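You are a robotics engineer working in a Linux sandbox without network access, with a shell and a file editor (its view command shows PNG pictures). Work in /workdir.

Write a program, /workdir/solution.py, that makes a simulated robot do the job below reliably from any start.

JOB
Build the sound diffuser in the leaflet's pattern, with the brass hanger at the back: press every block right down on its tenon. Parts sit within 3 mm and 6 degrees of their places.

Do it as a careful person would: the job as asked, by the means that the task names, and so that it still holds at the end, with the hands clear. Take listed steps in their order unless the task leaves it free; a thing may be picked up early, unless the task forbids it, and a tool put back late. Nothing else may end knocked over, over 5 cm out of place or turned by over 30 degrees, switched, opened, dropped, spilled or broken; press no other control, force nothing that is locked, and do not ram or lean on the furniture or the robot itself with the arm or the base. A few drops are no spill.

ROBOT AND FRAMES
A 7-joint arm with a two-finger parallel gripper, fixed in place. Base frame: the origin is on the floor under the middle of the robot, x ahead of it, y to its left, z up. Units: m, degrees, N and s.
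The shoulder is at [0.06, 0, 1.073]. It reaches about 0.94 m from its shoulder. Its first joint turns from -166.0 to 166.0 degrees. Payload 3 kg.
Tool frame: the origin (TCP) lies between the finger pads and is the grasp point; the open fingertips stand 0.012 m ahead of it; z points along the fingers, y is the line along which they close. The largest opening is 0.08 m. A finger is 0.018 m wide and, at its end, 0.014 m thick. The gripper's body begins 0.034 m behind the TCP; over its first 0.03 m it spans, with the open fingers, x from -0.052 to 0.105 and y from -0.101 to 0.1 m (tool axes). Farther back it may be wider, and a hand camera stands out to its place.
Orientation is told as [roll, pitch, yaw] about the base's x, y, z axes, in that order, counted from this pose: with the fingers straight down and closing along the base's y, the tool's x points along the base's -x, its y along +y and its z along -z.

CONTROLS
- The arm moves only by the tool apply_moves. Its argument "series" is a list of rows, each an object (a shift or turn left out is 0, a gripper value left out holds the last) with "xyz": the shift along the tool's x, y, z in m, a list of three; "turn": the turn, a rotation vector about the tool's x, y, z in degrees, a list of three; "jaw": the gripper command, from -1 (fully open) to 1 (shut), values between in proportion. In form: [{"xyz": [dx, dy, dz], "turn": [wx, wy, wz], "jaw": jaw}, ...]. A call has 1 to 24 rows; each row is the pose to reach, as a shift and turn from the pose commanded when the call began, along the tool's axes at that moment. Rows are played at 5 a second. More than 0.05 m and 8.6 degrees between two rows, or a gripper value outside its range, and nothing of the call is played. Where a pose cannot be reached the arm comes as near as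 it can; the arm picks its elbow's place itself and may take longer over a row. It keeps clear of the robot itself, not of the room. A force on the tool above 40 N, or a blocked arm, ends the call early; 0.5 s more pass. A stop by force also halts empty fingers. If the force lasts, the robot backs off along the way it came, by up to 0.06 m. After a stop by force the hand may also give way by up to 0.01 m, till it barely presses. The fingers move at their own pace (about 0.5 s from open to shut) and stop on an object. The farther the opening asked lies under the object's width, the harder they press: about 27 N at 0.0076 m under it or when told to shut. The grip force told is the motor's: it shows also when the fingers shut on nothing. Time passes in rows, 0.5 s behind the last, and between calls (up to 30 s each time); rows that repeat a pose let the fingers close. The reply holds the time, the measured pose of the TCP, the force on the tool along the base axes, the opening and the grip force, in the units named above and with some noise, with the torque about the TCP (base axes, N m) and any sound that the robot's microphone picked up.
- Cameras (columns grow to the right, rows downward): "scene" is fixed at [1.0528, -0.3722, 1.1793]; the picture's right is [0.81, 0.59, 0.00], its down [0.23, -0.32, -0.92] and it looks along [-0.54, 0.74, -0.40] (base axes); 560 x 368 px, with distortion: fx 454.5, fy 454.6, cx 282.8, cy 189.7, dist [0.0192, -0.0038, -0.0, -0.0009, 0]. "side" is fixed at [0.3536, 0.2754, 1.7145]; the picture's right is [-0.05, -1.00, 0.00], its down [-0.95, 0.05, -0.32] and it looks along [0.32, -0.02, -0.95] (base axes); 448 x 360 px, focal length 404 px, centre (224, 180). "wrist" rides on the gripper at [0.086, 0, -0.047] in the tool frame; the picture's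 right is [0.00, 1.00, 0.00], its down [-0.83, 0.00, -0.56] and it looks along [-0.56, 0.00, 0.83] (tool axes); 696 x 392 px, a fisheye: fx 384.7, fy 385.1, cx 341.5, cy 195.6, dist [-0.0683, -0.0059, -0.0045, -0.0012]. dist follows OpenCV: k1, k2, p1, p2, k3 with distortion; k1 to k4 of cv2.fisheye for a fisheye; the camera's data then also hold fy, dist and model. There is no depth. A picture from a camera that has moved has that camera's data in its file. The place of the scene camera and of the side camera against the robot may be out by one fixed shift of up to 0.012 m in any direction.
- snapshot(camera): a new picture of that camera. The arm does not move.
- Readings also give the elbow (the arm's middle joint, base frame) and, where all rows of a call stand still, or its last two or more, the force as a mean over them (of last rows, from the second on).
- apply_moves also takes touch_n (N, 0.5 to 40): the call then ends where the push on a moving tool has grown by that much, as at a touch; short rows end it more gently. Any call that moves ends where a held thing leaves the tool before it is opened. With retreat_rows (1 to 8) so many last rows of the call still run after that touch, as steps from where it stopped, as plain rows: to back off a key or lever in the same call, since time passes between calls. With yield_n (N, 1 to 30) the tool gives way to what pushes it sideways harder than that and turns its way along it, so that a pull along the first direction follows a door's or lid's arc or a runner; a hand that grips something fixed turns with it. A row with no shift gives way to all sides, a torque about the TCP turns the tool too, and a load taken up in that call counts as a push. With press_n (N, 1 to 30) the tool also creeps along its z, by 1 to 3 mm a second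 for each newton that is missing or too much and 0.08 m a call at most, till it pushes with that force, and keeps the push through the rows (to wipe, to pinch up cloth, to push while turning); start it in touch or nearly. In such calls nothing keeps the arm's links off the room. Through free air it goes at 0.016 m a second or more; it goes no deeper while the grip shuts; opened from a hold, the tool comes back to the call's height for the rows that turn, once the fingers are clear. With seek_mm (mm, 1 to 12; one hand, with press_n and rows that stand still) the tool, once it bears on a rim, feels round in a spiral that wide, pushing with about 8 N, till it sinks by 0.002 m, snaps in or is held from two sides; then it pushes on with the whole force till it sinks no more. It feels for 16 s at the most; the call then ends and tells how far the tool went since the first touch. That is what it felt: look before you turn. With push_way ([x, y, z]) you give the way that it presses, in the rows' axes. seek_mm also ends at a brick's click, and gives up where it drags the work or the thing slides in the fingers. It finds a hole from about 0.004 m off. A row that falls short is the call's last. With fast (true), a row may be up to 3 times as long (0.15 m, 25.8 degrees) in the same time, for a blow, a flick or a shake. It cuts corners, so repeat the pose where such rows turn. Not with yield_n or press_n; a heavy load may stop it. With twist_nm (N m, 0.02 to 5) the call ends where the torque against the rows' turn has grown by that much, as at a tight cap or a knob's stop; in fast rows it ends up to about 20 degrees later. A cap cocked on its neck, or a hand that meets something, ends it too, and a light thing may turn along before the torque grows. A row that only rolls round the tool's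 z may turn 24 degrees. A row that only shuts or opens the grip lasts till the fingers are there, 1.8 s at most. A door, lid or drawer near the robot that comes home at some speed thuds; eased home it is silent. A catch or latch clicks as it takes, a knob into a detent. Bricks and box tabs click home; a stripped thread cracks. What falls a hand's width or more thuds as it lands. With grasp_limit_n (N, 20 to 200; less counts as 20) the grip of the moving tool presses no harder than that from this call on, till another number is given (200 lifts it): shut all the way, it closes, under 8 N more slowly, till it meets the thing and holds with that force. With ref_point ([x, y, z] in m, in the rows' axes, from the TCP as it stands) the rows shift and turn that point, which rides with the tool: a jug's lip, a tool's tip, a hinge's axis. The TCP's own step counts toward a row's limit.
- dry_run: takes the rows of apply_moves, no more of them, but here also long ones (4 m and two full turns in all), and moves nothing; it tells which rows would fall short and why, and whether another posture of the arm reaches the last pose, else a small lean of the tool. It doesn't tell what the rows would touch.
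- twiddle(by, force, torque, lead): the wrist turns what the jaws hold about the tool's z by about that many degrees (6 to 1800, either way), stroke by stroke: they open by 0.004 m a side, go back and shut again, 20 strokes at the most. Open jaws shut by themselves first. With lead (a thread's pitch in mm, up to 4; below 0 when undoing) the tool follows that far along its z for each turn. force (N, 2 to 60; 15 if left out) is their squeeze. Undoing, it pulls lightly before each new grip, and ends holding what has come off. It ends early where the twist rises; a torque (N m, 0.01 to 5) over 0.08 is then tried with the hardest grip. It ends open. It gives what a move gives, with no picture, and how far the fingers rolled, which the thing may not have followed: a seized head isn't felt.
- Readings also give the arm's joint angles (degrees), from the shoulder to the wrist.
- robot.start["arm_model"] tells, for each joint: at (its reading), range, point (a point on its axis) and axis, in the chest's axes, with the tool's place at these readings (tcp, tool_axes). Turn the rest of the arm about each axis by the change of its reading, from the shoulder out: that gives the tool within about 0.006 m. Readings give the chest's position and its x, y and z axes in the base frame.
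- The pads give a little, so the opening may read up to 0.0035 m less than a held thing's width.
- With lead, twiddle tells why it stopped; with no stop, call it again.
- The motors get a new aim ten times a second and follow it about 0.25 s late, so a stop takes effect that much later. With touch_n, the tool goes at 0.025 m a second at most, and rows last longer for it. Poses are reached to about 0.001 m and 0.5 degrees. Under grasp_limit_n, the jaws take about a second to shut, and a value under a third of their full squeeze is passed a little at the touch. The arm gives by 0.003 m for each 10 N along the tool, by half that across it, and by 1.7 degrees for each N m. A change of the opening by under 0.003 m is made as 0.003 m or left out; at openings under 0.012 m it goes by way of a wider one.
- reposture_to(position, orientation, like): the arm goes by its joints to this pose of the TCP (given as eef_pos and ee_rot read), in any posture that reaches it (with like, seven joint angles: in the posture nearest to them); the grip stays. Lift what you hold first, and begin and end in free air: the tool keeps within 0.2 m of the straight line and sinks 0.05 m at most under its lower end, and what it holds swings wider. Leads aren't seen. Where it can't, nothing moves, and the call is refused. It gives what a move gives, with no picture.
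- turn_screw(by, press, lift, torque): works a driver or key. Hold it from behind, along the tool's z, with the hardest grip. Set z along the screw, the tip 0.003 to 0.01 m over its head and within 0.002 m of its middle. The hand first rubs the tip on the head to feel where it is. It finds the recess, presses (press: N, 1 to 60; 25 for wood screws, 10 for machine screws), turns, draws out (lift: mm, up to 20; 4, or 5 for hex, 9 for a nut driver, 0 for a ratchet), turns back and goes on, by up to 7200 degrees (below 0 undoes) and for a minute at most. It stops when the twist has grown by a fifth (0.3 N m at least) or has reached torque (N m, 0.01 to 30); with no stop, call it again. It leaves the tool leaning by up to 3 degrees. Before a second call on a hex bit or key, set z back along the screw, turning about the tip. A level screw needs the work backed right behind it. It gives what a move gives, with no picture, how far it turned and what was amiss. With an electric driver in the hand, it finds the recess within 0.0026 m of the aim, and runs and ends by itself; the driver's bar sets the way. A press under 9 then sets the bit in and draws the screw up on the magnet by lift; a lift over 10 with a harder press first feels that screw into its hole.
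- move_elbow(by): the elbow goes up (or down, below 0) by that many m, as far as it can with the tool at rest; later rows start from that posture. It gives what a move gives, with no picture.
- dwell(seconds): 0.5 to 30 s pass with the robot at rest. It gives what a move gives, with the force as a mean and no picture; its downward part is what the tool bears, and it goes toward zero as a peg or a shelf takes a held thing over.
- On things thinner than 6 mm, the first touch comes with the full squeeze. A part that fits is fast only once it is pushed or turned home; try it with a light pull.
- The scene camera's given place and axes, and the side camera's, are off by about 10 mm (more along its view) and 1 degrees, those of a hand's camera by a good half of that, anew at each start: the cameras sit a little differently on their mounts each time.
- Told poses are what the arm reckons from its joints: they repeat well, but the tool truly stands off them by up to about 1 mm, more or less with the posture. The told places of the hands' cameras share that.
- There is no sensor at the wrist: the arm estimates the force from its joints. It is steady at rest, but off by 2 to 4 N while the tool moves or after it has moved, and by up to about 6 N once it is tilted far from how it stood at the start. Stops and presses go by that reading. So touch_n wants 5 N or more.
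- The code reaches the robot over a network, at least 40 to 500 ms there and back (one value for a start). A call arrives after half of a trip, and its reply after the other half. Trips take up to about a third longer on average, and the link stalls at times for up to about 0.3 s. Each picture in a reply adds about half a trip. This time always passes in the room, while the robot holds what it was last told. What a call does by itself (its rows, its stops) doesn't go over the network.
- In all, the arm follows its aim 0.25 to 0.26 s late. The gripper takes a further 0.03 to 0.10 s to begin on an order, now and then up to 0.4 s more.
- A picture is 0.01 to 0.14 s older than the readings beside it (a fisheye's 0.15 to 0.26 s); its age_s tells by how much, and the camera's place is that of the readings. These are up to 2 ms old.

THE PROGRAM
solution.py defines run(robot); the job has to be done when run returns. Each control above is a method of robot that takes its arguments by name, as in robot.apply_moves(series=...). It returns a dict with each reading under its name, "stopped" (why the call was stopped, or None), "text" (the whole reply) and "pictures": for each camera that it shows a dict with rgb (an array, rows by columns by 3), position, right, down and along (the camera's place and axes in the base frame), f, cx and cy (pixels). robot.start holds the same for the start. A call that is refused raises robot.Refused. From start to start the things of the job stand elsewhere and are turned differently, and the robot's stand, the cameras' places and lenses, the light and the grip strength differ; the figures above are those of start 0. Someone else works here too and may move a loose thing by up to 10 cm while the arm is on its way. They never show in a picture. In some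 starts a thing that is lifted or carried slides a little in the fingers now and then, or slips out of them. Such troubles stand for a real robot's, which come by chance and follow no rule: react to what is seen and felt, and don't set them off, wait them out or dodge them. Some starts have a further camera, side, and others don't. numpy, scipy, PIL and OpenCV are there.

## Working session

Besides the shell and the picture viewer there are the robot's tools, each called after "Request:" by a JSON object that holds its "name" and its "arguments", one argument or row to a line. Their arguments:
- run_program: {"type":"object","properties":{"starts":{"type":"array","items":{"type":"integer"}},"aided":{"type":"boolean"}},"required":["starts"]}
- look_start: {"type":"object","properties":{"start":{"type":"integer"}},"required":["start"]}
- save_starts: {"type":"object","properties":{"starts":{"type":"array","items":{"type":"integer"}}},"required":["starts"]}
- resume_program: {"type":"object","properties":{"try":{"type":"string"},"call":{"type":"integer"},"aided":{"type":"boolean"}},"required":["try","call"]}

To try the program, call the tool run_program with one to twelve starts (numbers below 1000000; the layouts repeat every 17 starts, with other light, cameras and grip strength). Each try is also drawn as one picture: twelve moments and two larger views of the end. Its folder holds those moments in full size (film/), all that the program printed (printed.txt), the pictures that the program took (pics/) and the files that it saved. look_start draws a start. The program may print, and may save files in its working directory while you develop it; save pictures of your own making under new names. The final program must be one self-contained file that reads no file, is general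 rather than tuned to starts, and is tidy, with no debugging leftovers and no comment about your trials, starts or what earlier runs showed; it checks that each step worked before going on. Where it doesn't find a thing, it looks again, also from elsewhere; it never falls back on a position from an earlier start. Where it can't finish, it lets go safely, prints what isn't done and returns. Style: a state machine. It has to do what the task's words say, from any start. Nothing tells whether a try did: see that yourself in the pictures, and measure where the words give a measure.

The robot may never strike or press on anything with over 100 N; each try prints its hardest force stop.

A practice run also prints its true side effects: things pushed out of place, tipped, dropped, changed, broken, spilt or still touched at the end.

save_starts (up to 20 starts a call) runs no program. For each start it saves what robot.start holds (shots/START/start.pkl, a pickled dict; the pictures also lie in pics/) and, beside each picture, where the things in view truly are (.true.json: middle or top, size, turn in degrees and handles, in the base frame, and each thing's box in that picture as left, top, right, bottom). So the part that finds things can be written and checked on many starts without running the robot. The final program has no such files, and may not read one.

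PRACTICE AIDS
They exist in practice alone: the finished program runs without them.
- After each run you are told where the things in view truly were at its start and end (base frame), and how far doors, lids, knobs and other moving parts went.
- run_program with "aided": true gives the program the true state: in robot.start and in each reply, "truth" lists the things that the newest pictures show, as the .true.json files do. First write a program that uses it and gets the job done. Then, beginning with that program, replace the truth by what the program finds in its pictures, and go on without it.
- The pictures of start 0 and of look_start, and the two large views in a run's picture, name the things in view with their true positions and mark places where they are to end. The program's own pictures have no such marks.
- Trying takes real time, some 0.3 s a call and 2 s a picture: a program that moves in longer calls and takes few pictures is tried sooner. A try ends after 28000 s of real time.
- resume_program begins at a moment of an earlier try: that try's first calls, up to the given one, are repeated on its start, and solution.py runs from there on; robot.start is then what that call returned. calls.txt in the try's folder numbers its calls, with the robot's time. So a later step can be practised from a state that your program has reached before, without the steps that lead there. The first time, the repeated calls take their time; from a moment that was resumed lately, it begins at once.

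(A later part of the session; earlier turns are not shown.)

Request:
{"name": "run_program", "arguments": {
  "starts": [0,1,2,3,4,5,6,7,8],
  "aided": true
}}

```text
start 0: the program ran to its end; ended at 39 s after 24 calls; force stops 0; side effects: none; picture: runs/006_start0/film.png
truly, at the start (base frame, m): orange block middle [0.538, 0.558, 0.8], turned -49.0 degrees; teal block middle [0.827, 0.156, 0.775], turned -44.0 degrees; cream block middle [0.48, 0.39, 0.788], turned -48.0 degrees; black block middle [0.771, 0.211, 0.763], turned -43.0 degrees; black block middle [0.825, 0.045, 0.763], turned -47.0 degrees; cream block middle [0.425, 0.445, 0.788], turned -42.0 degrees; orange block middle [0.426, 0.556, 0.8], turned -46.0 degrees; teal block middle [0.828, 0.268, 0.775], turned -41.0 degrees; cream block middle [0.537, 0.446, 0.788], turned -45.0 degrees; black block middle [0.882, 0.101, 0.763], turned -49.0 degrees; teal block middle [0.37, 0.5, 0.775], turned -44.0 degrees; orange block middle [0.77, 0.1, 0.8], turned -48.0 degrees; teal block middle [0.593, 0.503, 0.775], turned -43.0 degrees; orange block middle [0.715, 0.155, 0.8], turned -47.0 degrees; black block middle [0.883, 0.213, 0.763], turned -42.0 degrees; cream block middle [0.482, 0.501, 0.788], turned -46.0 degrees
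truly, at the end (base frame, m): orange block middle [0.538, 0.558, 0.8], turned -49.0 degrees; teal block middle [0.827, 0.156, 0.775], turned -44.0 degrees; cream block middle [0.48, 0.39, 0.788], turned -48.0 degrees; black block middle [0.771, 0.211, 0.763], turned -43.0 degrees; black block middle [0.825, 0.045, 0.763], turned -47.0 degrees; cream block middle [0.425, 0.445, 0.788], turned -42.0 degrees; orange block middle [0.426, 0.556, 0.8], turned -46.0 degrees; teal block middle [0.828, 0.268, 0.775], turned -41.0 degrees; cream block middle [0.537, 0.446, 0.788], turned -45.0 degrees; black block middle [0.882, 0.101, 0.763], turned -49.0 degrees; teal block middle [0.37, 0.5, 0.775], turned -44.0 degrees; orange block middle [0.77, 0.1, 0.8], turned -48.0 degrees; teal block middle [0.593, 0.503, 0.775], turned -43.0 degrees; orange block middle [0.715, 0.155, 0.8], turned -47.0 degrees; black block middle [0.883, 0.213, 0.763], turned -42.0 degrees; cream block middle [0.482, 0.501, 0.788], turned -46.0 degrees
True [0.4201 0.3469 1.0725] [ 20.   -4.   23.5 121.1   1.6  70.4  -1.2] [ 44.  -4.  -0. 121.   0.  71.  -0.] None
base [0.65608614 0.33225362 0.76962651] -44.95528333656987
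True [0.6389 0.3418 0.9649] [19.9 29.2 11.4 93.5 -1.1 60.2 60.6] [30. 29. -0. 93.  5. 61. 57.] None
True [0.785  0.1733 0.9914] [ 8.2 42.9  7.9 66.4 -4.6 73.  30.5] [13. 43.  0. 67.  1. 73. 28.] None
True [0.81  0.146 0.994] [  6.3  56.   13.2  42.9 -14.5  88.4 -29.2] [ 12.  55.  -0.  45.  -4.  87. -33.] None
True [0.8369 0.1212 0.9908] [ -0.3  56.   21.1  46.1 -19.8  80.2 -89.8] [  9.  54.  -0.  47.  -2.  79. -95.] None
True [0.636  0.3414 0.9653] [  4.6  27.2  32.2 103.9 -38.8  49.8 -97.4] [  33.   23.   -0.  105.  -21.   44. -108.] None
True [0.586  0.2623 0.9728] [  0.6   9.8  25.5 126.6  -0.2  32.3 -19.7] [ 26.   9.   0. 126.   8.  33. -25.] None
True [0.6767 0.353  0.9969] [  7.7  25.5  23.4 103.7  -6.9  32.9 -12.7] [ 29.  24.   0. 104.  10.  33. -23.] None
True [0.6782 0.3542 0.9449] [ 23.3  54.2  15.3  52.5 -16.   93.5  -8.8] [ 31.  53.  -0.  53.  -5.  93. -13.] None
True [0.4574 0.5144 0.9929] [37.7 23.  15.2 99.7 -0.8 59.  77. ] [51. 23. -0. 99.  6. 60. 73.] None
True [0.4916 0.5076 0.9948] [ 33.   36.9  22.6  76.8 -11.2  84.   10.8] [49. 35. -0. 77.  1. 83.  4.] None
True [0.5037 0.4628 0.9912] [ 15.   24.9  36.  101.8 -19.1  59.8 -56.7] [ 47.  21.   0. 102.  -2.  58. -67.] None
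base [0.65524933 0.32846882 0.76532532] -45.00960763366284 0.26607982307479866 [-0.38001612  0.68466987  1.43693893] [ 0.59413968 -0.16058843  0.41111725] 39.123064279556274

start 1: the program ran to its end; ended at 41 s after 24 calls; force stops 0; side effects: none; picture: runs/006_start1/film.png
truly, at the start (base frame, m): orange block middle [0.494, 0.591, 0.77], turned 115.0 degrees; teal block middle [0.791, 0.192, 0.775], turned -44.0 degrees; cream block middle [0.445, 0.425, 0.788], turned -48.0 degrees; black block middle [0.736, 0.247, 0.763], turned -43.0 degrees; black block middle [0.764, 0.06, 0.763], turned 22.0 degrees; cream block middle [0.39, 0.48, 0.788], turned -42.0 degrees; orange block middle [0.391, 0.592, 0.8], turned -46.0 degrees; teal block middle [0.793, 0.303, 0.775], turned -41.0 degrees; cream block middle [0.501, 0.482, 0.788], turned -45.0 degrees; black block middle [0.846, 0.136, 0.763], turned -49.0 degrees; teal block middle [0.319, 0.51, 0.77], turned -129.0 degrees; orange block middle [0.735, 0.135, 0.8], turned -48.0 degrees; teal block middle [0.558, 0.538, 0.775], turned -43.0 degrees; orange block middle [0.68, 0.19, 0.8], turned -47.0 degrees; black block middle [0.848, 0.248, 0.763], turned -42.0 degrees; cream block middle [0.446, 0.523, 0.77], turned 94.0 degrees
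truly, at the end (base frame, m): orange block middle [0.494, 0.591, 0.77], turned 115.0 degrees; teal block middle [0.791, 0.192, 0.775], turned -44.0 degrees; cream block middle [0.445, 0.425, 0.788], turned -48.0 degrees; black block middle [0.736, 0.247, 0.763], turned -43.0 degrees; black block middle [0.764, 0.06, 0.763], turned 22.0 degrees; cream block middle [0.39, 0.48, 0.788], turned -42.0 degrees; orange block middle [0.391, 0.592, 0.8], turned -46.0 degrees; teal block middle [0.793, 0.303, 0.775], turned -41.0 degrees; cream block middle [0.501, 0.482, 0.788], turned -45.0 degrees; black block middle [0.846, 0.136, 0.763], turned -49.0 degrees; teal block middle [0.319, 0.51, 0.77], turned -129.0 degrees; orange block middle [0.735, 0.135, 0.8], turned -48.0 degrees; teal block middle [0.558, 0.538, 0.775], turned -43.0 degrees; orange block middle [0.68, 0.19, 0.8], turned -47.0 degrees; black block middle [0.848, 0.248, 0.763], turned -42.0 degrees; cream block middle [0.446, 0.523, 0.77], turned 94.0 degrees
True [0.513  0.2115 1.0729] [ 2.03e+01 -3.60e+00  4.60e+00  1.21e+02  3.00e-01  7.05e+01 -1.00e-01] [ 25.  -4.   0. 121.  -0.  71.   0.] None
base [0.61756664 0.36378059 0.77292651] -45.27345890318519
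True [0.6001 0.3743 0.9688] [29.3 25.8  5.  97.7  2.8 58.8 62.5] [34. 26. -0. 98.  5. 59. 61.] None
True [0.745  0.2038 0.9945] [15.1 35.1  1.6 78.7  0.1 68.2 31.7] [16. 35. -0. 79.  1. 68. 31.] None
True [0.7703 0.1768 0.997 ] [  9.4  43.2   8.8  64.4  -9.5  79.2 -26.1] [ 15.  43.  -0.  65.  -4.  79. -29.] None
True [0.8072 0.1566 0.994 ] [   0.4   46.9   20.    61.7  -17.5   73.5 -100.5] [  12.   45.   -0.   62.   -2.   72. -107.] None
True [0.5977 0.3729 0.968 ] [ 13.1  23.6  27.  106.9 -34.9  49.2 -94.7] [  37.   21.   -0.  108.  -22.   45. -103.] None
True [0.5473 0.2943 0.9759] [  9.8   6.1  21.  130.5   2.1  31.3 -16.1] [ 31.   6.   0. 130.   6.  32. -19.] None
True [0.6383 0.3844 1.0002] [ 14.8  21.9  19.6 107.9  -4.7  31.2  -9.5] [ 33.  21.   0. 108.   8.  31. -17.] None
True [0.639  0.3853 0.9476] [ 26.5  48.9  13.7  61.2 -12.7  90.3  -5.2] [ 35.  48.  -0.  62.  -3.  89. -10.] None
True [0.42   0.547  0.9964] [44.3 23.1 12.7 98.7  0.3 59.3 81.1] [55. 23. -0. 98.  6. 60. 78.] None
True [0.454  0.5398 0.9982] [38.3 36.6 20.8 76.4 -9.  83.9 14.4] [53. 35.  0. 76.  2. 84.  8.] None
True [0.4663 0.4956 0.9948] [ 23.6  23.7  31.2 101.3 -15.9  60.4 -53.7] [ 51.  21.   0. 102.  -2.  58. -62.] None
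base [0.61770111 0.36327966 0.76425838] -44.94989136940647 0.27117032378819306 [ 1.05385699 -3.49909587  7.26150607] [-0.005938   -0.27779305 -0.37544704] 39.04469633102417

start 2: the program ran to its end; ended at 43 s after 24 calls; force stops 0; side effects: none; picture: runs/006_start2/film.png
truly, at the start (base frame, m): orange block middle [0.479, 0.585, 0.77], turned -33.0 degrees; teal block middle [0.756, 0.156, 0.775], turned -44.0 degrees; cream block middle [0.409, 0.39, 0.788], turned -48.0 degrees; black block middle [0.684, 0.213, 0.763], turned -60.0 degrees; black block middle [0.754, 0.045, 0.763], turned -47.0 degrees; cream block middle [0.354, 0.445, 0.788], turned -42.0 degrees; orange block middle [0.36, 0.572, 0.77], turned 25.0 degrees; teal block middle [0.757, 0.268, 0.775], turned -41.0 degrees; cream block middle [0.466, 0.446, 0.788], turned -45.0 degrees; black block middle [0.82, 0.109, 0.763], turned -87.0 degrees; teal block middle [0.282, 0.474, 0.77], turned 68.0 degrees; orange block middle [0.699, 0.1, 0.8], turned -48.0 degrees; teal block middle [0.513, 0.493, 0.77], turned -148.0 degrees; orange block middle [0.644, 0.155, 0.8], turned -47.0 degrees; black block middle [0.812, 0.213, 0.763], turned -42.0 degrees; cream block middle [0.41, 0.482, 0.77], turned 54.0 degrees
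truly, at the end (base frame, m): orange block middle [0.479, 0.585, 0.77], turned -33.0 degrees; teal block middle [0.756, 0.156, 0.775], turned -44.0 degrees; cream block middle [0.409, 0.39, 0.788], turned -48.0 degrees; black block middle [0.684, 0.213, 0.763], turned -60.0 degrees; black block middle [0.754, 0.045, 0.763], turned -47.0 degrees; cream block middle [0.354, 0.445, 0.788], turned -42.0 degrees; orange block middle [0.36, 0.572, 0.77], turned 25.0 degrees; teal block middle [0.757, 0.268, 0.775], turned -41.0 degrees; cream block middle [0.466, 0.446, 0.788], turned -45.0 degrees; black block middle [0.82, 0.109, 0.763], turned -87.0 degrees; teal block middle [0.282, 0.474, 0.77], turned 68.0 degrees; orange block middle [0.699, 0.1, 0.8], turned -48.0 degrees; teal block middle [0.513, 0.493, 0.77], turned -148.0 degrees; orange block middle [0.644, 0.155, 0.8], turned -47.0 degrees; black block middle [0.812, 0.213, 0.763], turned -42.0 degrees; cream block middle [0.41, 0.482, 0.77], turned 54.0 degrees
True [0.5259 0.1802 1.0723] [ 42.5  -4.  -20.9 121.3  -1.3  70.3   1.3] [ 21.  -4.  -0. 121.   0.  71.   0.] None
base [0.58854044 0.3254685  0.77222513] -44.77001577216568
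True [0.5715 0.3349 0.9682] [ 50.6  19.5 -20.1 108.9  13.6  56.1  53.5] [ 32.  18.   0. 109.   6.  55.  59.] None
True [0.7175 0.1671 0.9939] [ 31.9  29.5 -21.9  90.4  13.   64.4  21.4] [14. 28. -0. 91.  1. 63. 28.] None
True [0.7643 0.1626 0.9981] [ 22.   48.6 -12.7  54.9   1.4  89.9 -32.9] [ 15.  48.  -0.  54.  -8.  91. -29.] None
True [0.7802 0.1195 0.9936] [  10.9   36.4   -1.4   77.3   -1.2   65.3 -109.9] [  10.   37.    0.   77.   -2.   66. -109.] None
True [0.5687 0.3347 0.9682] [  30.    14.     6.2  118.6  -25.2   41.6 -101.1] [  36.   14.    0.  119.  -23.   41. -103.] None
True [0.519  0.2558 0.9755] [ 26.3  -0.8   2.5 138.9   6.9  29.8 -22.1] [ 29.  -1.   0. 139.   7.  30. -22.] None
True [0.6087 0.3469 0.9994] [ 31.8  13.8   0.2 118.4  10.   27.8 -21.2] [ 32.  14.   0. 118.  10.  28. -21.] None
True [0.6101 0.347  0.9475] [ 35.7  36.9  -3.   80.8  -2.1  81.2 -11.5] [ 33.  37.   0.  81.  -4.  81. -11.] None
True [0.3897 0.507  0.9959] [ 57.1  14.4  -1.5 110.9   6.5  55.5  76.7] [ 56.  15.   0. 111.   6.  56.  77.] None
True [0.4239 0.5    0.9977] [50.4 25.   3.4 92.6  1.  77.3  8.4] [53. 25. -0. 92.  2. 78.  7.] None
True [0.4359 0.4564 0.994 ] [ 40.8  12.8  10.7 113.7  -5.2  55.1 -60.8] [ 51.  12.  -0. 114.  -2.  55. -63.] None
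base [0.58465185 0.32964284 0.76552264] -45.00083710625818 0.22448525950800124 [ 2.90723569 -5.43953702  6.03371615] [0.02037789 0.33054833 0.33414138] 38.615971326828

start 3: the program ran to its end; ended at 48 s after 24 calls; force stops 0; side effects: none; picture: runs/006_start3/film.png
truly, at the start (base frame, m): orange block middle [0.538, 0.487, 0.8], turned -49.0 degrees; teal block middle [0.827, 0.086, 0.775], turned -44.0 degrees; cream block middle [0.48, 0.319, 0.788], turned -48.0 degrees; black block middle [0.771, 0.141, 0.763], turned -43.0 degrees; black block middle [0.815, -0.032, 0.763], turned 87.0 degrees; cream block middle [0.425, 0.374, 0.788], turned -42.0 degrees; orange block middle [0.416, 0.493, 0.77], turned 137.0 degrees; teal block middle [0.828, 0.197, 0.775], turned -41.0 degrees; cream block middle [0.537, 0.375, 0.788], turned -45.0 degrees; black block middle [0.89, 0.046, 0.763], turned -53.0 degrees; teal block middle [0.35, 0.398, 0.77], turned -36.0 degrees; orange block middle [0.77, 0.029, 0.8], turned -48.0 degrees; teal block middle [0.593, 0.432, 0.775], turned -43.0 degrees; orange block middle [0.715, 0.084, 0.8], turned -47.0 degrees; black block middle [0.883, 0.142, 0.763], turned -42.0 degrees; cream block middle [0.482, 0.431, 0.788], turned -46.0 degrees
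truly, at the end (base frame, m): orange block middle [0.538, 0.487, 0.8], turned -49.0 degrees; teal block middle [0.827, 0.086, 0.775], turned -44.0 degrees; cream block middle [0.48, 0.319, 0.788], turned -48.0 degrees; black block middle [0.771, 0.141, 0.763], turned -43.0 degrees; black block middle [0.815, -0.032, 0.763], turned 87.0 degrees; cream block middle [0.425, 0.374, 0.788], turned -42.0 degrees; orange block middle [0.416, 0.493, 0.77], turned 137.0 degrees; teal block middle [0.828, 0.197, 0.775], turned -41.0 degrees; cream block middle [0.537, 0.375, 0.788], turned -45.0 degrees; black block middle [0.89, 0.046, 0.763], turned -53.0 degrees; teal block middle [0.35, 0.398, 0.77], turned -36.0 degrees; orange block middle [0.77, 0.029, 0.8], turned -48.0 degrees; teal block middle [0.593, 0.432, 0.775], turned -43.0 degrees; orange block middle [0.715, 0.084, 0.8], turned -47.0 degrees; black block middle [0.883, 0.142, 0.763], turned -42.0 degrees; cream block middle [0.482, 0.431, 0.788], turned -46.0 degrees
True [0.4512 0.3118 1.0728] [ 45.1  -3.5  -6.5 120.8  -0.3  70.7   0.5] [ 39.  -4.  -0. 121.   0.  71.   0.] None
base [0.64850525 0.25025587 0.76452339] -44.862522271588354
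True [0.6312 0.26   0.9605] [ 36.4  22.5 -14.4 104.7  11.6  57.3  45.9] [ 23.  22.   0. 105.   5.  56.  50.] None
True [0.7774 0.0914 0.9865] [ 19.3  38.8 -17.1  75.6  12.1  69.6  16.1] [ 7. 37. -0. 76.  1. 69. 22.] None
True [0.8023 0.0642 0.9901] [ 11.   46.8  -8.4  59.5   1.5  79.7 -40.6] [  6.  46.  -0.  60.  -5.  79. -38.] None
True [0.8399 0.0441 0.9868] [   1.2   50.9    4.6   53.6   -5.8   74.7 -114.6] [   4.   51.   -0.   54.   -2.   74. -116.] None
True [0.6292 0.2591 0.96  ] [  19.1   16.6    7.7  116.8  -25.6   38.7 -109.9] [  26.   16.    0.  117.  -22.   38. -112.] None
True [0.5784 0.1799 0.9677] [ 15.9   3.8   2.6 133.9  10.8  31.3 -35.3] [ 19.   4.   0. 134.  11.  31. -35.] None
True [0.669  0.2712 0.9927] [ 18.2  17.4   5.3 113.8  12.4  30.  -31.7] [ 23.  17.   0. 114.  15.  30. -34.] None
True [0.6698 0.2721 0.9395] [ 26.6  40.5  -1.1  76.   -5.7  81.8 -17.6] [ 26.  40.   0.  76.  -6.  82. -17.] None
True [0.4499 0.4323 0.9881] [ 48.   11.8  -1.3 115.6   6.2  54.5  68. ] [ 47.  12.   0. 116.   6.  54.  68.] None
True [0.4837 0.4252 0.9906] [40.7 22.2  5.1 98.  -1.9 74.9  1.2] [45. 22.  0. 98. -0. 75. -0.] None
True [0.4963 0.3804 0.9864] [ 30.5  11.1  11.5 117.4  -5.4  52.5 -69.8] [ 42.  11.  -0. 117.  -3.  52. -72.] None
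base [0.65259108 0.25629978 0.76419765] -45.034814325211755 0.3201255555019519 [1.47833763 4.38776854 1.95959549] [-0.15522868  0.07983674  0.04948249] 34.09601879119873

start 4: the program ran to its end; ended at 38 s after 24 calls; force stops 0; side effects: none; picture: runs/006_start4/film.png
truly, at the start (base frame, m): orange block middle [0.361, 0.523, 0.8], turned -49.0 degrees; teal block middle [0.65, 0.121, 0.775], turned -44.0 degrees; cream block middle [0.303, 0.354, 0.788], turned -48.0 degrees; black block middle [0.612, 0.182, 0.763], turned 142.0 degrees; black block middle [0.648, 0.009, 0.763], turned -47.0 degrees; cream block middle [0.248, 0.409, 0.788], turned -42.0 degrees; orange block middle [0.25, 0.521, 0.8], turned -46.0 degrees; teal block middle [0.651, 0.233, 0.775], turned -41.0 degrees; cream block middle [0.36, 0.411, 0.788], turned -45.0 degrees; black block middle [0.705, 0.066, 0.763], turned -49.0 degrees; teal block middle [0.182, 0.443, 0.77], turned -69.0 degrees; orange block middle [0.593, 0.064, 0.8], turned -48.0 degrees; teal block middle [0.462, 0.485, 0.77], turned 99.0 degrees; orange block middle [0.538, 0.119, 0.8], turned -47.0 degrees; black block middle [0.706, 0.177, 0.763], turned -42.0 degrees; cream block middle [0.296, 0.455, 0.77], turned 129.0 degrees
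truly, at the end (base frame, m): orange block middle [0.361, 0.523, 0.8], turned -49.0 degrees; teal block middle [0.65, 0.121, 0.775], turned -44.0 degrees; cream block middle [0.303, 0.354, 0.788], turned -48.0 degrees; black block middle [0.612, 0.182, 0.763], turned 142.0 degrees; black block middle [0.648, 0.009, 0.763], turned -47.0 degrees; cream block middle [0.248, 0.409, 0.788], turned -42.0 degrees; orange block middle [0.25, 0.521, 0.8], turned -46.0 degrees; teal block middle [0.651, 0.233, 0.775], turned -41.0 degrees; cream block middle [0.36, 0.411, 0.788], turned -45.0 degrees; black block middle [0.705, 0.066, 0.763], turned -49.0 degrees; teal block middle [0.182, 0.443, 0.77], turned -69.0 degrees; orange block middle [0.593, 0.064, 0.8], turned -48.0 degrees; teal block middle [0.462, 0.485, 0.77], turned 99.0 degrees; orange block middle [0.538, 0.119, 0.8], turned -47.0 degrees; black block middle [0.706, 0.177, 0.763], turned -42.0 degrees; cream block middle [0.296, 0.455, 0.77], turned 129.0 degrees
True [0.3859 0.3794 1.0727] [ 27.6  -3.7  21.3 120.8   1.2  70.8  -0.8] [ 49.  -4.   0. 121.   0.  71.   0.] None
base [0.47871147 0.29010182 0.77667906] -45.14053748325267
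True [0.4614 0.3002 0.9719] [ 19.8   0.9  15.8 132.8   5.8  48.8  61.9] [ 36.   1.  -0. 133.   6.  49.  61.] None
True [0.6065 0.1305 0.9977] [  8.    8.    5.3 119.3   0.4  54.6  28.4] [ 13.   8.   0. 119.   1.  55.  28.] None
True [0.6536 0.1261 1.0019] [  6.3  21.6   9.2  97.8 -11.1  74.4 -25.5] [ 14.  21.   0.  98.  -8.  74. -28.] None
True [0.6689 0.0824 0.998 ] [  -7.5   15.8   16.9  109.8   -8.1   54.6 -106.3] [   8.   15.   -0.  110.   -3.   54. -110.] None
True [0.4592 0.2994 0.9721] [  8.5  -3.   31.3 139.7 -22.9  38.  -97.3] [ 40.  -3.   0. 140. -26.  38. -95.] None
True [0.4084 0.2208 0.9793] [  6.6 -22.3  27.9 158.2  25.1  31.5 -31.2] [ 32. -20.   0. 159.   6.  29. -18.] None
True [0.4994 0.3113 1.0038] [  2.2  -4.1  33.5 140.5  14.5  23.  -21.3] [ 35.  -4.  -0. 141.   9.  22. -17.] None
True [0.5008 0.3116 0.9514] [  4.2  20.5  34.7 111.1 -14.3  71.8   1.2] [ 36.  17.   0. 111.  -3.  70.  -7.] None
True [0.2813 0.473  1.0003] [ 19.    1.   44.6 128.8   6.1  50.9  84.8] [ 64.   1.  -0. 129.   7.  51.  84.] None
True [0.3152 0.4667 1.0024] [ 17.5  13.3  44.9 114.3  -5.   70.8  20.1] [ 60.  10.  -0. 114.   4.  71.  13.] None
True [0.3272 0.4216 0.9978] [ 11.9  -3.6  46.  132.9   1.1  50.6 -57.8] [ 58.  -2.   0. 133.  -2.  51. -55.] None
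base [0.47675643 0.29186334 0.76504902] -45.12277778099577 0.3057045837038325 [ 0.78029272 -5.68494623 10.35600669] [-0.08959139  0.15281111  0.03699298] 34.844054222106934

start 5: the program ran to its end; ended at 38 s after 24 calls; force stops 0; side effects: none; picture: runs/006_start5/film.png
truly, at the start (base frame, m): orange block middle [0.503, 0.593, 0.8], turned -49.0 degrees; teal block middle [0.779, 0.201, 0.77], turned -41.0 degrees; cream block middle [0.445, 0.425, 0.788], turned -48.0 degrees; black block middle [0.733, 0.268, 0.763], turned -75.0 degrees; black block middle [0.79, 0.08, 0.763], turned -47.0 degrees; cream block middle [0.39, 0.48, 0.788], turned -42.0 degrees; orange block middle [0.391, 0.592, 0.8], turned -46.0 degrees; teal block middle [0.822, 0.35, 0.77], turned 55.0 degrees; cream block middle [0.501, 0.482, 0.788], turned -45.0 degrees; black block middle [0.846, 0.136, 0.763], turned -49.0 degrees; teal block middle [0.334, 0.535, 0.775], turned -44.0 degrees; orange block middle [0.735, 0.135, 0.8], turned -48.0 degrees; teal block middle [0.583, 0.549, 0.77], turned -155.0 degrees; orange block middle [0.68, 0.19, 0.8], turned -47.0 degrees; black block middle [0.848, 0.231, 0.763], turned 34.0 degrees; cream block middle [0.446, 0.537, 0.788], turned -46.0 degrees
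truly, at the end (base frame, m): orange block middle [0.503, 0.593, 0.8], turned -49.0 degrees; teal block middle [0.779, 0.201, 0.77], turned -41.0 degrees; cream block middle [0.445, 0.425, 0.788], turned -48.0 degrees; black block middle [0.733, 0.268, 0.763], turned -75.0 degrees; black block middle [0.79, 0.08, 0.763], turned -47.0 degrees; cream block middle [0.39, 0.48, 0.788], turned -42.0 degrees; orange block middle [0.391, 0.592, 0.8], turned -46.0 degrees; teal block middle [0.822, 0.35, 0.77], turned 55.0 degrees; cream block middle [0.501, 0.482, 0.788], turned -45.0 degrees; black block middle [0.846, 0.136, 0.763], turned -49.0 degrees; teal block middle [0.334, 0.535, 0.775], turned -44.0 degrees; orange block middle [0.735, 0.135, 0.8], turned -48.0 degrees; teal block middle [0.583, 0.549, 0.77], turned -155.0 degrees; orange block middle [0.68, 0.19, 0.8], turned -47.0 degrees; black block middle [0.848, 0.231, 0.763], turned 34.0 degrees; cream block middle [0.446, 0.537, 0.788], turned -46.0 degrees
True [0.3935 0.3724 1.0729] [ 59.2  -3.7 -10.9 121.   -0.7  70.5   0.4] [ 48.  -4.  -0. 121.   0.  71.   0.] None
base [0.62147304 0.36698942 0.76088049] -45.15876128186468
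True [0.6045 0.377  0.9563] [ 51.7  29.3 -21.2  96.3  17.1  59.8  53.7] [34. 27. -0. 97.  5. 58. 61.] None
True [0.749  0.2075 0.9826] [ 32.   38.7 -21.4  77.3  15.3  68.8  24. ] [17. 37. -0. 78.  1. 67. 31.] None
True [0.7743 0.1804 0.9851] [ 24.   45.7 -14.4  62.9   6.3  78.8 -33.3] [ 15.  45.  -0.  63.  -4.  78. -29.] None
True [0.8115 0.1598 0.9823] [  13.    47.2   -0.8   60.7   -1.7   71.7 -106.8] [  12.   47.   -0.   61.   -2.   71. -107.] None
True [0.6018 0.3762 0.9565] [  35.    22.9    2.6  106.9  -23.2   44.6 -101.8] [  37.   23.   -0.  107.  -22.   44. -102.] None
True [0.5515 0.2974 0.964 ] [ 34.3   7.8  -3.4 129.7   6.6  30.4 -19.3] [ 31.   8.   0. 130.   6.  30. -19.] None
True [0.6421 0.3876 0.9882] [ 37.3  22.6  -4.3 106.9  11.2  30.8 -19.9] [ 33.  22.   0. 107.   8.  30. -18.] None
True [0.643  0.3888 0.9357] [ 38.8  50.4  -7.1  59.6   1.7  89.2 -11.7] [ 35.  50.  -0.  60.  -3.  89. -10.] None
True [0.4242 0.55   0.9843] [ 65.8  24.9 -12.1  97.6  11.9  59.4  73.6] [55. 24. -0. 98.  6. 59. 77.] None
True [0.458  0.543  0.9867] [54.2 36.8 -1.5 75.2  3.  83.2  7.2] [53. 37. -0. 75.  2. 83.  8.] None
True [0.47   0.4984 0.9827] [ 45.9  22.3   5.7 101.3  -5.   57.6 -60.8] [ 51.  22.  -0. 102.  -2.  57. -63.] None
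base [0.61769894 0.36460515 0.76546491] -45.01036317865338 0.25591272638168566 [ 0.92218882  0.3136759  -7.36521806] [ 0.35155121  0.07465774 -0.05637468] 38.24464821815491

start 6: the program ran to its end; ended at 44 s after 24 calls; force stops 0; side effects: none; picture: runs/006_start6/film.png
truly, at the start (base frame, m): orange block middle [0.467, 0.487, 0.8], turned -49.0 degrees; teal block middle [0.756, 0.086, 0.775], turned -44.0 degrees; cream block middle [0.409, 0.319, 0.788], turned -48.0 degrees; black block middle [0.701, 0.141, 0.763], turned -43.0 degrees; black block middle [0.754, -0.026, 0.763], turned -47.0 degrees; cream block middle [0.354, 0.374, 0.788], turned -42.0 degrees; orange block middle [0.356, 0.486, 0.8], turned -46.0 degrees; teal block middle [0.756, 0.224, 0.77], turned -1.0 degrees; cream block middle [0.466, 0.375, 0.788], turned -45.0 degrees; black block middle [0.811, 0.03, 0.763], turned -49.0 degrees; teal block middle [0.299, 0.429, 0.775], turned -44.0 degrees; orange block middle [0.699, 0.029, 0.8], turned -48.0 degrees; teal block middle [0.523, 0.432, 0.775], turned -43.0 degrees; orange block middle [0.644, 0.084, 0.8], turned -47.0 degrees; black block middle [0.812, 0.142, 0.763], turned -42.0 degrees; cream block middle [0.402, 0.425, 0.77], turned 30.0 degrees
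truly, at the end (base frame, m): orange block middle [0.467, 0.487, 0.8], turned -49.0 degrees; teal block middle [0.756, 0.086, 0.775], turned -44.0 degrees; cream block middle [0.409, 0.319, 0.788], turned -48.0 degrees; black block middle [0.701, 0.141, 0.763], turned -43.0 degrees; black block middle [0.754, -0.026, 0.763], turned -47.0 degrees; cream block middle [0.354, 0.374, 0.788], turned -42.0 degrees; orange block middle [0.356, 0.486, 0.8], turned -46.0 degrees; teal block middle [0.756, 0.224, 0.77], turned -1.0 degrees; cream block middle [0.466, 0.375, 0.788], turned -45.0 degrees; black block middle [0.811, 0.03, 0.763], turned -49.0 degrees; teal block middle [0.299, 0.429, 0.775], turned -44.0 degrees; orange block middle [0.699, 0.029, 0.8], turned -48.0 degrees; teal block middle [0.523, 0.432, 0.775], turned -43.0 degrees; orange block middle [0.644, 0.084, 0.8], turned -47.0 degrees; black block middle [0.812, 0.142, 0.763], turned -42.0 degrees; cream block middle [0.402, 0.425, 0.77], turned 30.0 degrees
True [0.4191 0.3479 1.0729] [ 36.9  -3.7   7.1 121.1   0.3  70.5  -0.2] [ 44.  -4.   0. 121.  -0.  71.  -0.] None
base [0.58204541 0.25551607 0.77765103] -45.34621842009857
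True [0.5649 0.2648 0.9734] [ 28.3  11.6  -1.9 118.2   6.2  53.2  53. ] [ 27.  12.   0. 118.   5.  53.  54.] None
True [0.7095 0.0956 0.9996] [14.1 23.7 -7.  96.3  4.4 62.2 21.1] [ 8. 24. -0. 96.  1. 62. 23.] None
True [0.7564 0.0905 1.0034] [ 10.   41.   -0.3  66.2  -8.2  85.6 -33.2] [ 10.  41.  -0.  66.  -9.  85. -33.] None
True [0.7713 0.0471 0.9993] [  -4.5   32.9   11.2   83.    -8.8   63.8 -110.7] [   4.   33.    0.   83.   -2.   64. -114.] None
True [0.5627 0.2647 0.9733] [   9.5    7.4   20.7  127.8  -27.5   38.5 -103.9] [  30.    7.    0.  128.  -24.   37. -107.] None
True [0.5121 0.1864 0.9806] [  5.3  -7.3  16.8 145.2  13.6  30.5 -33.4] [ 22.  -7.  -0. 145.  10.  30. -31.] None
True [0.6029 0.2758 1.0055] [  7.7   7.7  18.9 126.3   9.1  27.  -25.8] [ 27.   7.   0. 126.  14.  27. -29.] None
True [0.6035 0.2765 0.9531] [ 16.9  29.1  13.9  93.7 -11.7  77.1  -9.9] [ 29.  29.   0.  94.  -5.  76. -14.] None
True [0.3851 0.4391 1.0016] [ 32.4   5.2  20.1 123.    4.   53.4  75.3] [ 52.   5.  -0. 123.   6.  53.  74.] None
True [0.419  0.4323 1.0032] [ 28.7  16.1  23.1 106.6  -4.7  73.8   9.2] [ 50.  15.  -0. 107.   1.  73.   5.] None
True [0.4309 0.3871 0.9996] [ 20.7   3.6  26.3 125.5  -4.7  52.1 -64.8] [ 47.   3.   0. 125.  -3.  52. -66.] None
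base [0.58459625 0.25978898 0.76431584] -44.92822494586798 0.2642806024306803 [-4.79401101  1.90514517  8.92415814] [ 0.5515692   0.98074232 -0.00431121] 38.321720600128174

start 7: the program ran to its end; ended at 38 s after 24 calls; force stops 0; side effects: none; picture: runs/006_start7/film.png
truly, at the start (base frame, m): orange block middle [0.432, 0.523, 0.8], turned -49.0 degrees; teal block middle [0.721, 0.121, 0.775], turned -44.0 degrees; cream block middle [0.374, 0.354, 0.788], turned -48.0 degrees; black block middle [0.665, 0.176, 0.763], turned -43.0 degrees; black block middle [0.719, 0.009, 0.763], turned -47.0 degrees; cream block middle [0.319, 0.409, 0.788], turned -42.0 degrees; orange block middle [0.352, 0.548, 0.77], turned -86.0 degrees; teal block middle [0.774, 0.294, 0.767], turned 45.0 degrees; cream block middle [0.431, 0.411, 0.788], turned -45.0 degrees; black block middle [0.776, 0.066, 0.763], turned -49.0 degrees; teal block middle [0.264, 0.465, 0.775], turned -44.0 degrees; orange block middle [0.664, 0.064, 0.8], turned -48.0 degrees; teal block middle [0.487, 0.467, 0.775], turned -43.0 degrees; orange block middle [0.609, 0.119, 0.8], turned -47.0 degrees; black block middle [0.777, 0.177, 0.763], turned -42.0 degrees; cream block middle [0.376, 0.466, 0.788], turned -46.0 degrees
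truly, at the end (base frame, m): orange block middle [0.432, 0.523, 0.8], turned -49.0 degrees; teal block middle [0.721, 0.121, 0.775], turned -44.0 degrees; cream block middle [0.374, 0.354, 0.788], turned -48.0 degrees; black block middle [0.665, 0.176, 0.763], turned -43.0 degrees; black block middle [0.719, 0.009, 0.763], turned -47.0 degrees; cream block middle [0.319, 0.409, 0.788], turned -42.0 degrees; orange block middle [0.352, 0.548, 0.77], turned -86.0 degrees; teal block middle [0.774, 0.294, 0.767], turned 45.0 degrees; cream block middle [0.431, 0.411, 0.788], turned -45.0 degrees; black block middle [0.776, 0.066, 0.763], turned -49.0 degrees; teal block middle [0.264, 0.465, 0.775], turned -44.0 degrees; orange block middle [0.664, 0.064, 0.8], turned -48.0 degrees; teal block middle [0.487, 0.467, 0.775], turned -43.0 degrees; orange block middle [0.609, 0.119, 0.8], turned -47.0 degrees; black block middle [0.777, 0.177, 0.763], turned -42.0 degrees; cream block middle [0.376, 0.466, 0.788], turned -46.0 degrees
True [0.5337 0.1607 1.0727] [ 36.1  -3.6 -17.  120.8  -1.   70.8   0.7] [ 19.  -4.  -0. 121.   0.  71.   0.] None
base [0.55280146 0.29057763 0.76613512] -44.60283213288558
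True [0.5361 0.3009 0.9615] [ 42.   11.6 -11.1 120.3   8.7  51.2  55.1] [ 31.  11.   0. 121.   6.  51.  57.] None
True [0.6829 0.1333 0.9875] [ 28.7  22.  -18.9 102.1   9.2  59.3  20.6] [ 12.  21.  -0. 102.   1.  59.  26.] None
True [0.73   0.1285 0.9911] [ 20.7  37.1 -10.7  75.2  -1.8  80.9 -33.3] [ 13.  36.   0.  75.  -8.  81. -30.] None
True [0.7458 0.0855 0.9876] [   5.3   29.     2.7   90.3   -3.7   60.  -111. ] [   8.   29.    0.   91.   -2.   60. -112.] None
True [0.5328 0.2998 0.9616] [ 22.6   7.4  12.2 129.2 -27.6  37.8 -99.7] [  35.    7.    0.  129.  -25.   37. -102.] None
True [0.4837 0.2205 0.9694] [ 17.5  -7.6   9.9 147.8  11.1  28.  -27.3] [ 27.  -8.  -0. 148.   9.  28. -25.] None
True [0.5737 0.312  0.9932] [ 19.3   7.3  11.7 128.7   8.8  24.3 -22.1] [ 31.   7.   0. 129.  12.  25. -24.] None
True [0.574  0.3129 0.9419] [28.9 28.1  4.3 96.2 -6.4 74.8 -9.6] [ 33.  28.   0.  96.  -4.  74. -11.] None
True [0.3536 0.472  0.99  ] [ 46.8   7.2  10.2 122.2   5.1  51.6  78.2] [ 57.   7.   0. 122.   7.  52.  77.] None
True [0.3876 0.4649 0.9919] [ 40.9  17.1  14.5 106.1  -1.5  72.2  10.5] [ 54.  17.  -0. 106.   2.  72.   8.] None
True [0.4003 0.4205 0.9882] [ 33.    5.2  18.8 125.2  -4.8  50.8 -60.6] [ 52.   5.   0. 125.  -3.  51. -62.] None
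base [0.5488775  0.29257854 0.7648447 ] -44.983215518636705 0.25274464087210413 [ 3.43045967  0.41991145 -0.25997978] [ 0.52018028 -0.08071008  0.27292473] 34.920671463012695

start 8: the program ran to its end; ended at 37 s after 24 calls; force stops 0; side effects: none; picture: runs/006_start8/film.png
truly, at the start (base frame, m): orange block middle [0.397, 0.487, 0.8], turned -49.0 degrees; teal block middle [0.685, 0.086, 0.775], turned -44.0 degrees; cream block middle [0.339, 0.319, 0.788], turned -48.0 degrees; black block middle [0.63, 0.141, 0.763], turned -43.0 degrees; black block middle [0.684, -0.026, 0.763], turned -47.0 degrees; cream block middle [0.284, 0.374, 0.788], turned -42.0 degrees; orange block middle [0.293, 0.507, 0.77], turned -82.0 degrees; teal block middle [0.687, 0.197, 0.775], turned -41.0 degrees; cream block middle [0.395, 0.375, 0.788], turned -45.0 degrees; black block middle [0.74, 0.03, 0.763], turned -49.0 degrees; teal block middle [0.203, 0.408, 0.77], turned -10.0 degrees; orange block middle [0.629, 0.029, 0.8], turned -48.0 degrees; teal block middle [0.485, 0.441, 0.77], turned -84.0 degrees; orange block middle [0.573, 0.084, 0.8], turned -47.0 degrees; black block middle [0.747, 0.124, 0.763], turned -147.0 degrees; cream block middle [0.34, 0.431, 0.788], turned -46.0 degrees
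truly, at the end (base frame, m): orange block middle [0.397, 0.487, 0.8], turned -49.0 degrees; teal block middle [0.685, 0.086, 0.775], turned -44.0 degrees; cream block middle [0.339, 0.319, 0.788], turned -48.0 degrees; black block middle [0.63, 0.141, 0.763], turned -43.0 degrees; black block middle [0.684, -0.026, 0.763], turned -47.0 degrees; cream block middle [0.284, 0.374, 0.788], turned -42.0 degrees; orange block middle [0.293, 0.507, 0.77], turned -82.0 degrees; teal block middle [0.687, 0.197, 0.775], turned -41.0 degrees; cream block middle [0.395, 0.375, 0.788], turned -45.0 degrees; black block middle [0.74, 0.03, 0.763], turned -49.0 degrees; teal block middle [0.203, 0.408, 0.77], turned -10.0 degrees; orange block middle [0.629, 0.029, 0.8], turned -48.0 degrees; teal block middle [0.485, 0.441, 0.77], turned -84.0 degrees; orange block middle [0.573, 0.084, 0.8], turned -47.0 degrees; black block middle [0.747, 0.124, 0.763], turned -147.0 degrees; cream block middle [0.34, 0.431, 0.788], turned -46.0 degrees
True [0.524  0.1853 1.0728] [ 10.4  -3.6  11.1 120.9   0.8  70.8  -0.5] [ 22.  -4.   0. 121.  -0.  71.  -0.] None
base [0.51323589 0.25666655 0.75756969] -45.53790283693026
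True [0.4961 0.2666 0.9531] [ 14.8   4.5  15.6 131.4   4.5  47.   57.8] [ 30.   4.  -0. 132.   6.  47.  57.] None
True [0.6398 0.0962 0.9789] [  2.9  13.5   6.6 114.8  -0.7  53.7  25.4] [  9.  14.   0. 114.   1.  54.  24.] None
True [0.687  0.0911 0.983 ] [  1.5  27.5  11.1  91.7 -13.7  74.8 -27.3] [ 11.  27.   0.  92.  -9.  74. -30.] None
True [0.702  0.048  0.9794] [ -15.    22.5   21.8  103.9  -12.3   54.6 -107.1] [   5.   21.   -0.  104.   -2.   54. -113.] None
True [0.494  0.2657 0.953 ] [ -0.3   0.7  34.  139.4 -27.9  34.  -98.5] [ 34.   1.  -0. 139. -27.  34. -99.] None
True [0.4433 0.1872 0.9604] [ -3.6 -17.   31.9 156.5  27.1  28.  -39.3] [ 26. -15.  -0. 157.   9.  26. -27.] None
True [0.534  0.2775 0.9851] [ -6.2   0.4  36.8 139.2  13.3  20.6 -25.4] [ 31.   0.   0. 139.  14.  21. -26.] None
True [0.5356 0.2776 0.9323] [  3.   23.6  31.3 109.2 -16.3  70.7  -1.9] [ 32.  20.   0. 110.  -4.  69. -10.] None
True [0.3172 0.4414 0.9813] [ 17.3   0.9  41.2 131.9   5.9  48.2  80.2] [ 58.   1.  -0. 132.   7.  48.  79.] None
True [0.3511 0.4337 0.9832] [ 12.6  13.2  44.6 117.4  -6.1  68.   16.3] [ 55.  10.  -0. 117.   3.  68.   9.] None
True [0.363  0.3889 0.9796] [ 6.500e+00 -2.500e+00  4.590e+01  1.351e+02 -1.000e-01  4.770e+01
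 -6.190e+01] [ 53.  -2.   0. 135.  -3.  48. -60.] None
base [0.51236796 0.25678583 0.76451883] -45.01925117800433 0.242086352369178 [-2.86636754  3.26440958 -5.78178199] [ 0.10387018  0.53443368 -0.39165571] 33.64501953125
```

```bash
cd /workdir; ls runs; for d in runs/*_start[0-8]; do [ -f $d/survey.pkl ] && { echo $d; grep -v '^True' $d/printed.txt; }; done
```

```text
002_start0
003_start0
004_start0
005_start0
006_start0
006_start1
006_start2
006_start3
006_start4
006_start5
006_start6
006_start7
006_start8
runs/006_start0
base [0.65608614 0.33225362 0.76962651] -44.95528333656987
base [0.65524933 0.32846882 0.76532532] -45.00960763366284 0.26607982307479866 [-0.38001612  0.68466987  1.43693893] [ 0.59413968 -0.16058843  0.41111725] 39.123064279556274
runs/006_start1
base [0.61756664 0.36378059 0.77292651] -45.27345890318519
base [0.61770111 0.36327966 0.76425838] -44.94989136940647 0.27117032378819306 [ 1.05385699 -3.49909587  7.26150607] [-0.005938   -0.27779305 -0.37544704] 39.04469633102417
runs/006_start2
base [0.58854044 0.3254685  0.77222513] -44.77001577216568
base [0.58465185 0.32964284 0.76552264] -45.00083710625818 0.22448525950800124 [ 2.90723569 -5.43953702  6.03371615] [0.02037789 0.33054833 0.33414138] 38.615971326828
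runs/006_start3
base [0.64850525 0.25025587 0.76452339] -44.862522271588354
base [0.65259108 0.25629978 0.76419765] -45.034814325211755 0.3201255555019519 [1.47833763 4.38776854 1.95959549] [-0.15522868  0.07983674  0.04948249] 34.09601879119873
runs/006_start4
base [0.47871147 0.29010182 0.77667906] -45.14053748325267
base [0.47675643 0.29186334 0.76504902] -45.12277778099577 0.3057045837038325 [ 0.78029272 -5.68494623 10.35600669] [-0.08959139  0.15281111  0.03699298] 34.844054222106934
runs/006_start5
base [0.62147304 0.36698942 0.76088049] -45.15876128186468
base [0.61769894 0.36460515 0.76546491] -45.01036317865338 0.25591272638168566 [ 0.92218882  0.3136759  -7.36521806] [ 0.35155121  0.07465774 -0.05637468] 38.24464821815491
runs/006_start6
base [0.58204541 0.25551607 0.77765103] -45.34621842009857
base [0.58459625 0.25978898 0.76431584] -44.92822494586798 0.2642806024306803 [-4.79401101  1.90514517  8.92415814] [ 0.5515692   0.98074232 -0.00431121] 38.321720600128174
runs/006_start7
base [0.55280146 0.29057763 0.76613512] -44.60283213288558
base [0.5488775  0.29257854 0.7648447 ] -44.983215518636705 0.25274464087210413 [ 3.43045967  0.41991145 -0.25997978] [ 0.52018028 -0.08071008  0.27292473] 34.920671463012695
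runs/006_start8
base [0.51323589 0.25666655 0.75756969] -45.53790283693026
 -6.190e+01] [ 53.  -2.   0. 135.  -3.  48. -60.] None
base [0.51236796 0.25678583 0.76451883] -45.01925117800433 0.242086352369178 [-2.86636754  3.26440958 -5.78178199] [ 0.10387018  0.53443368 -0.39165571] 33.64501953125
```

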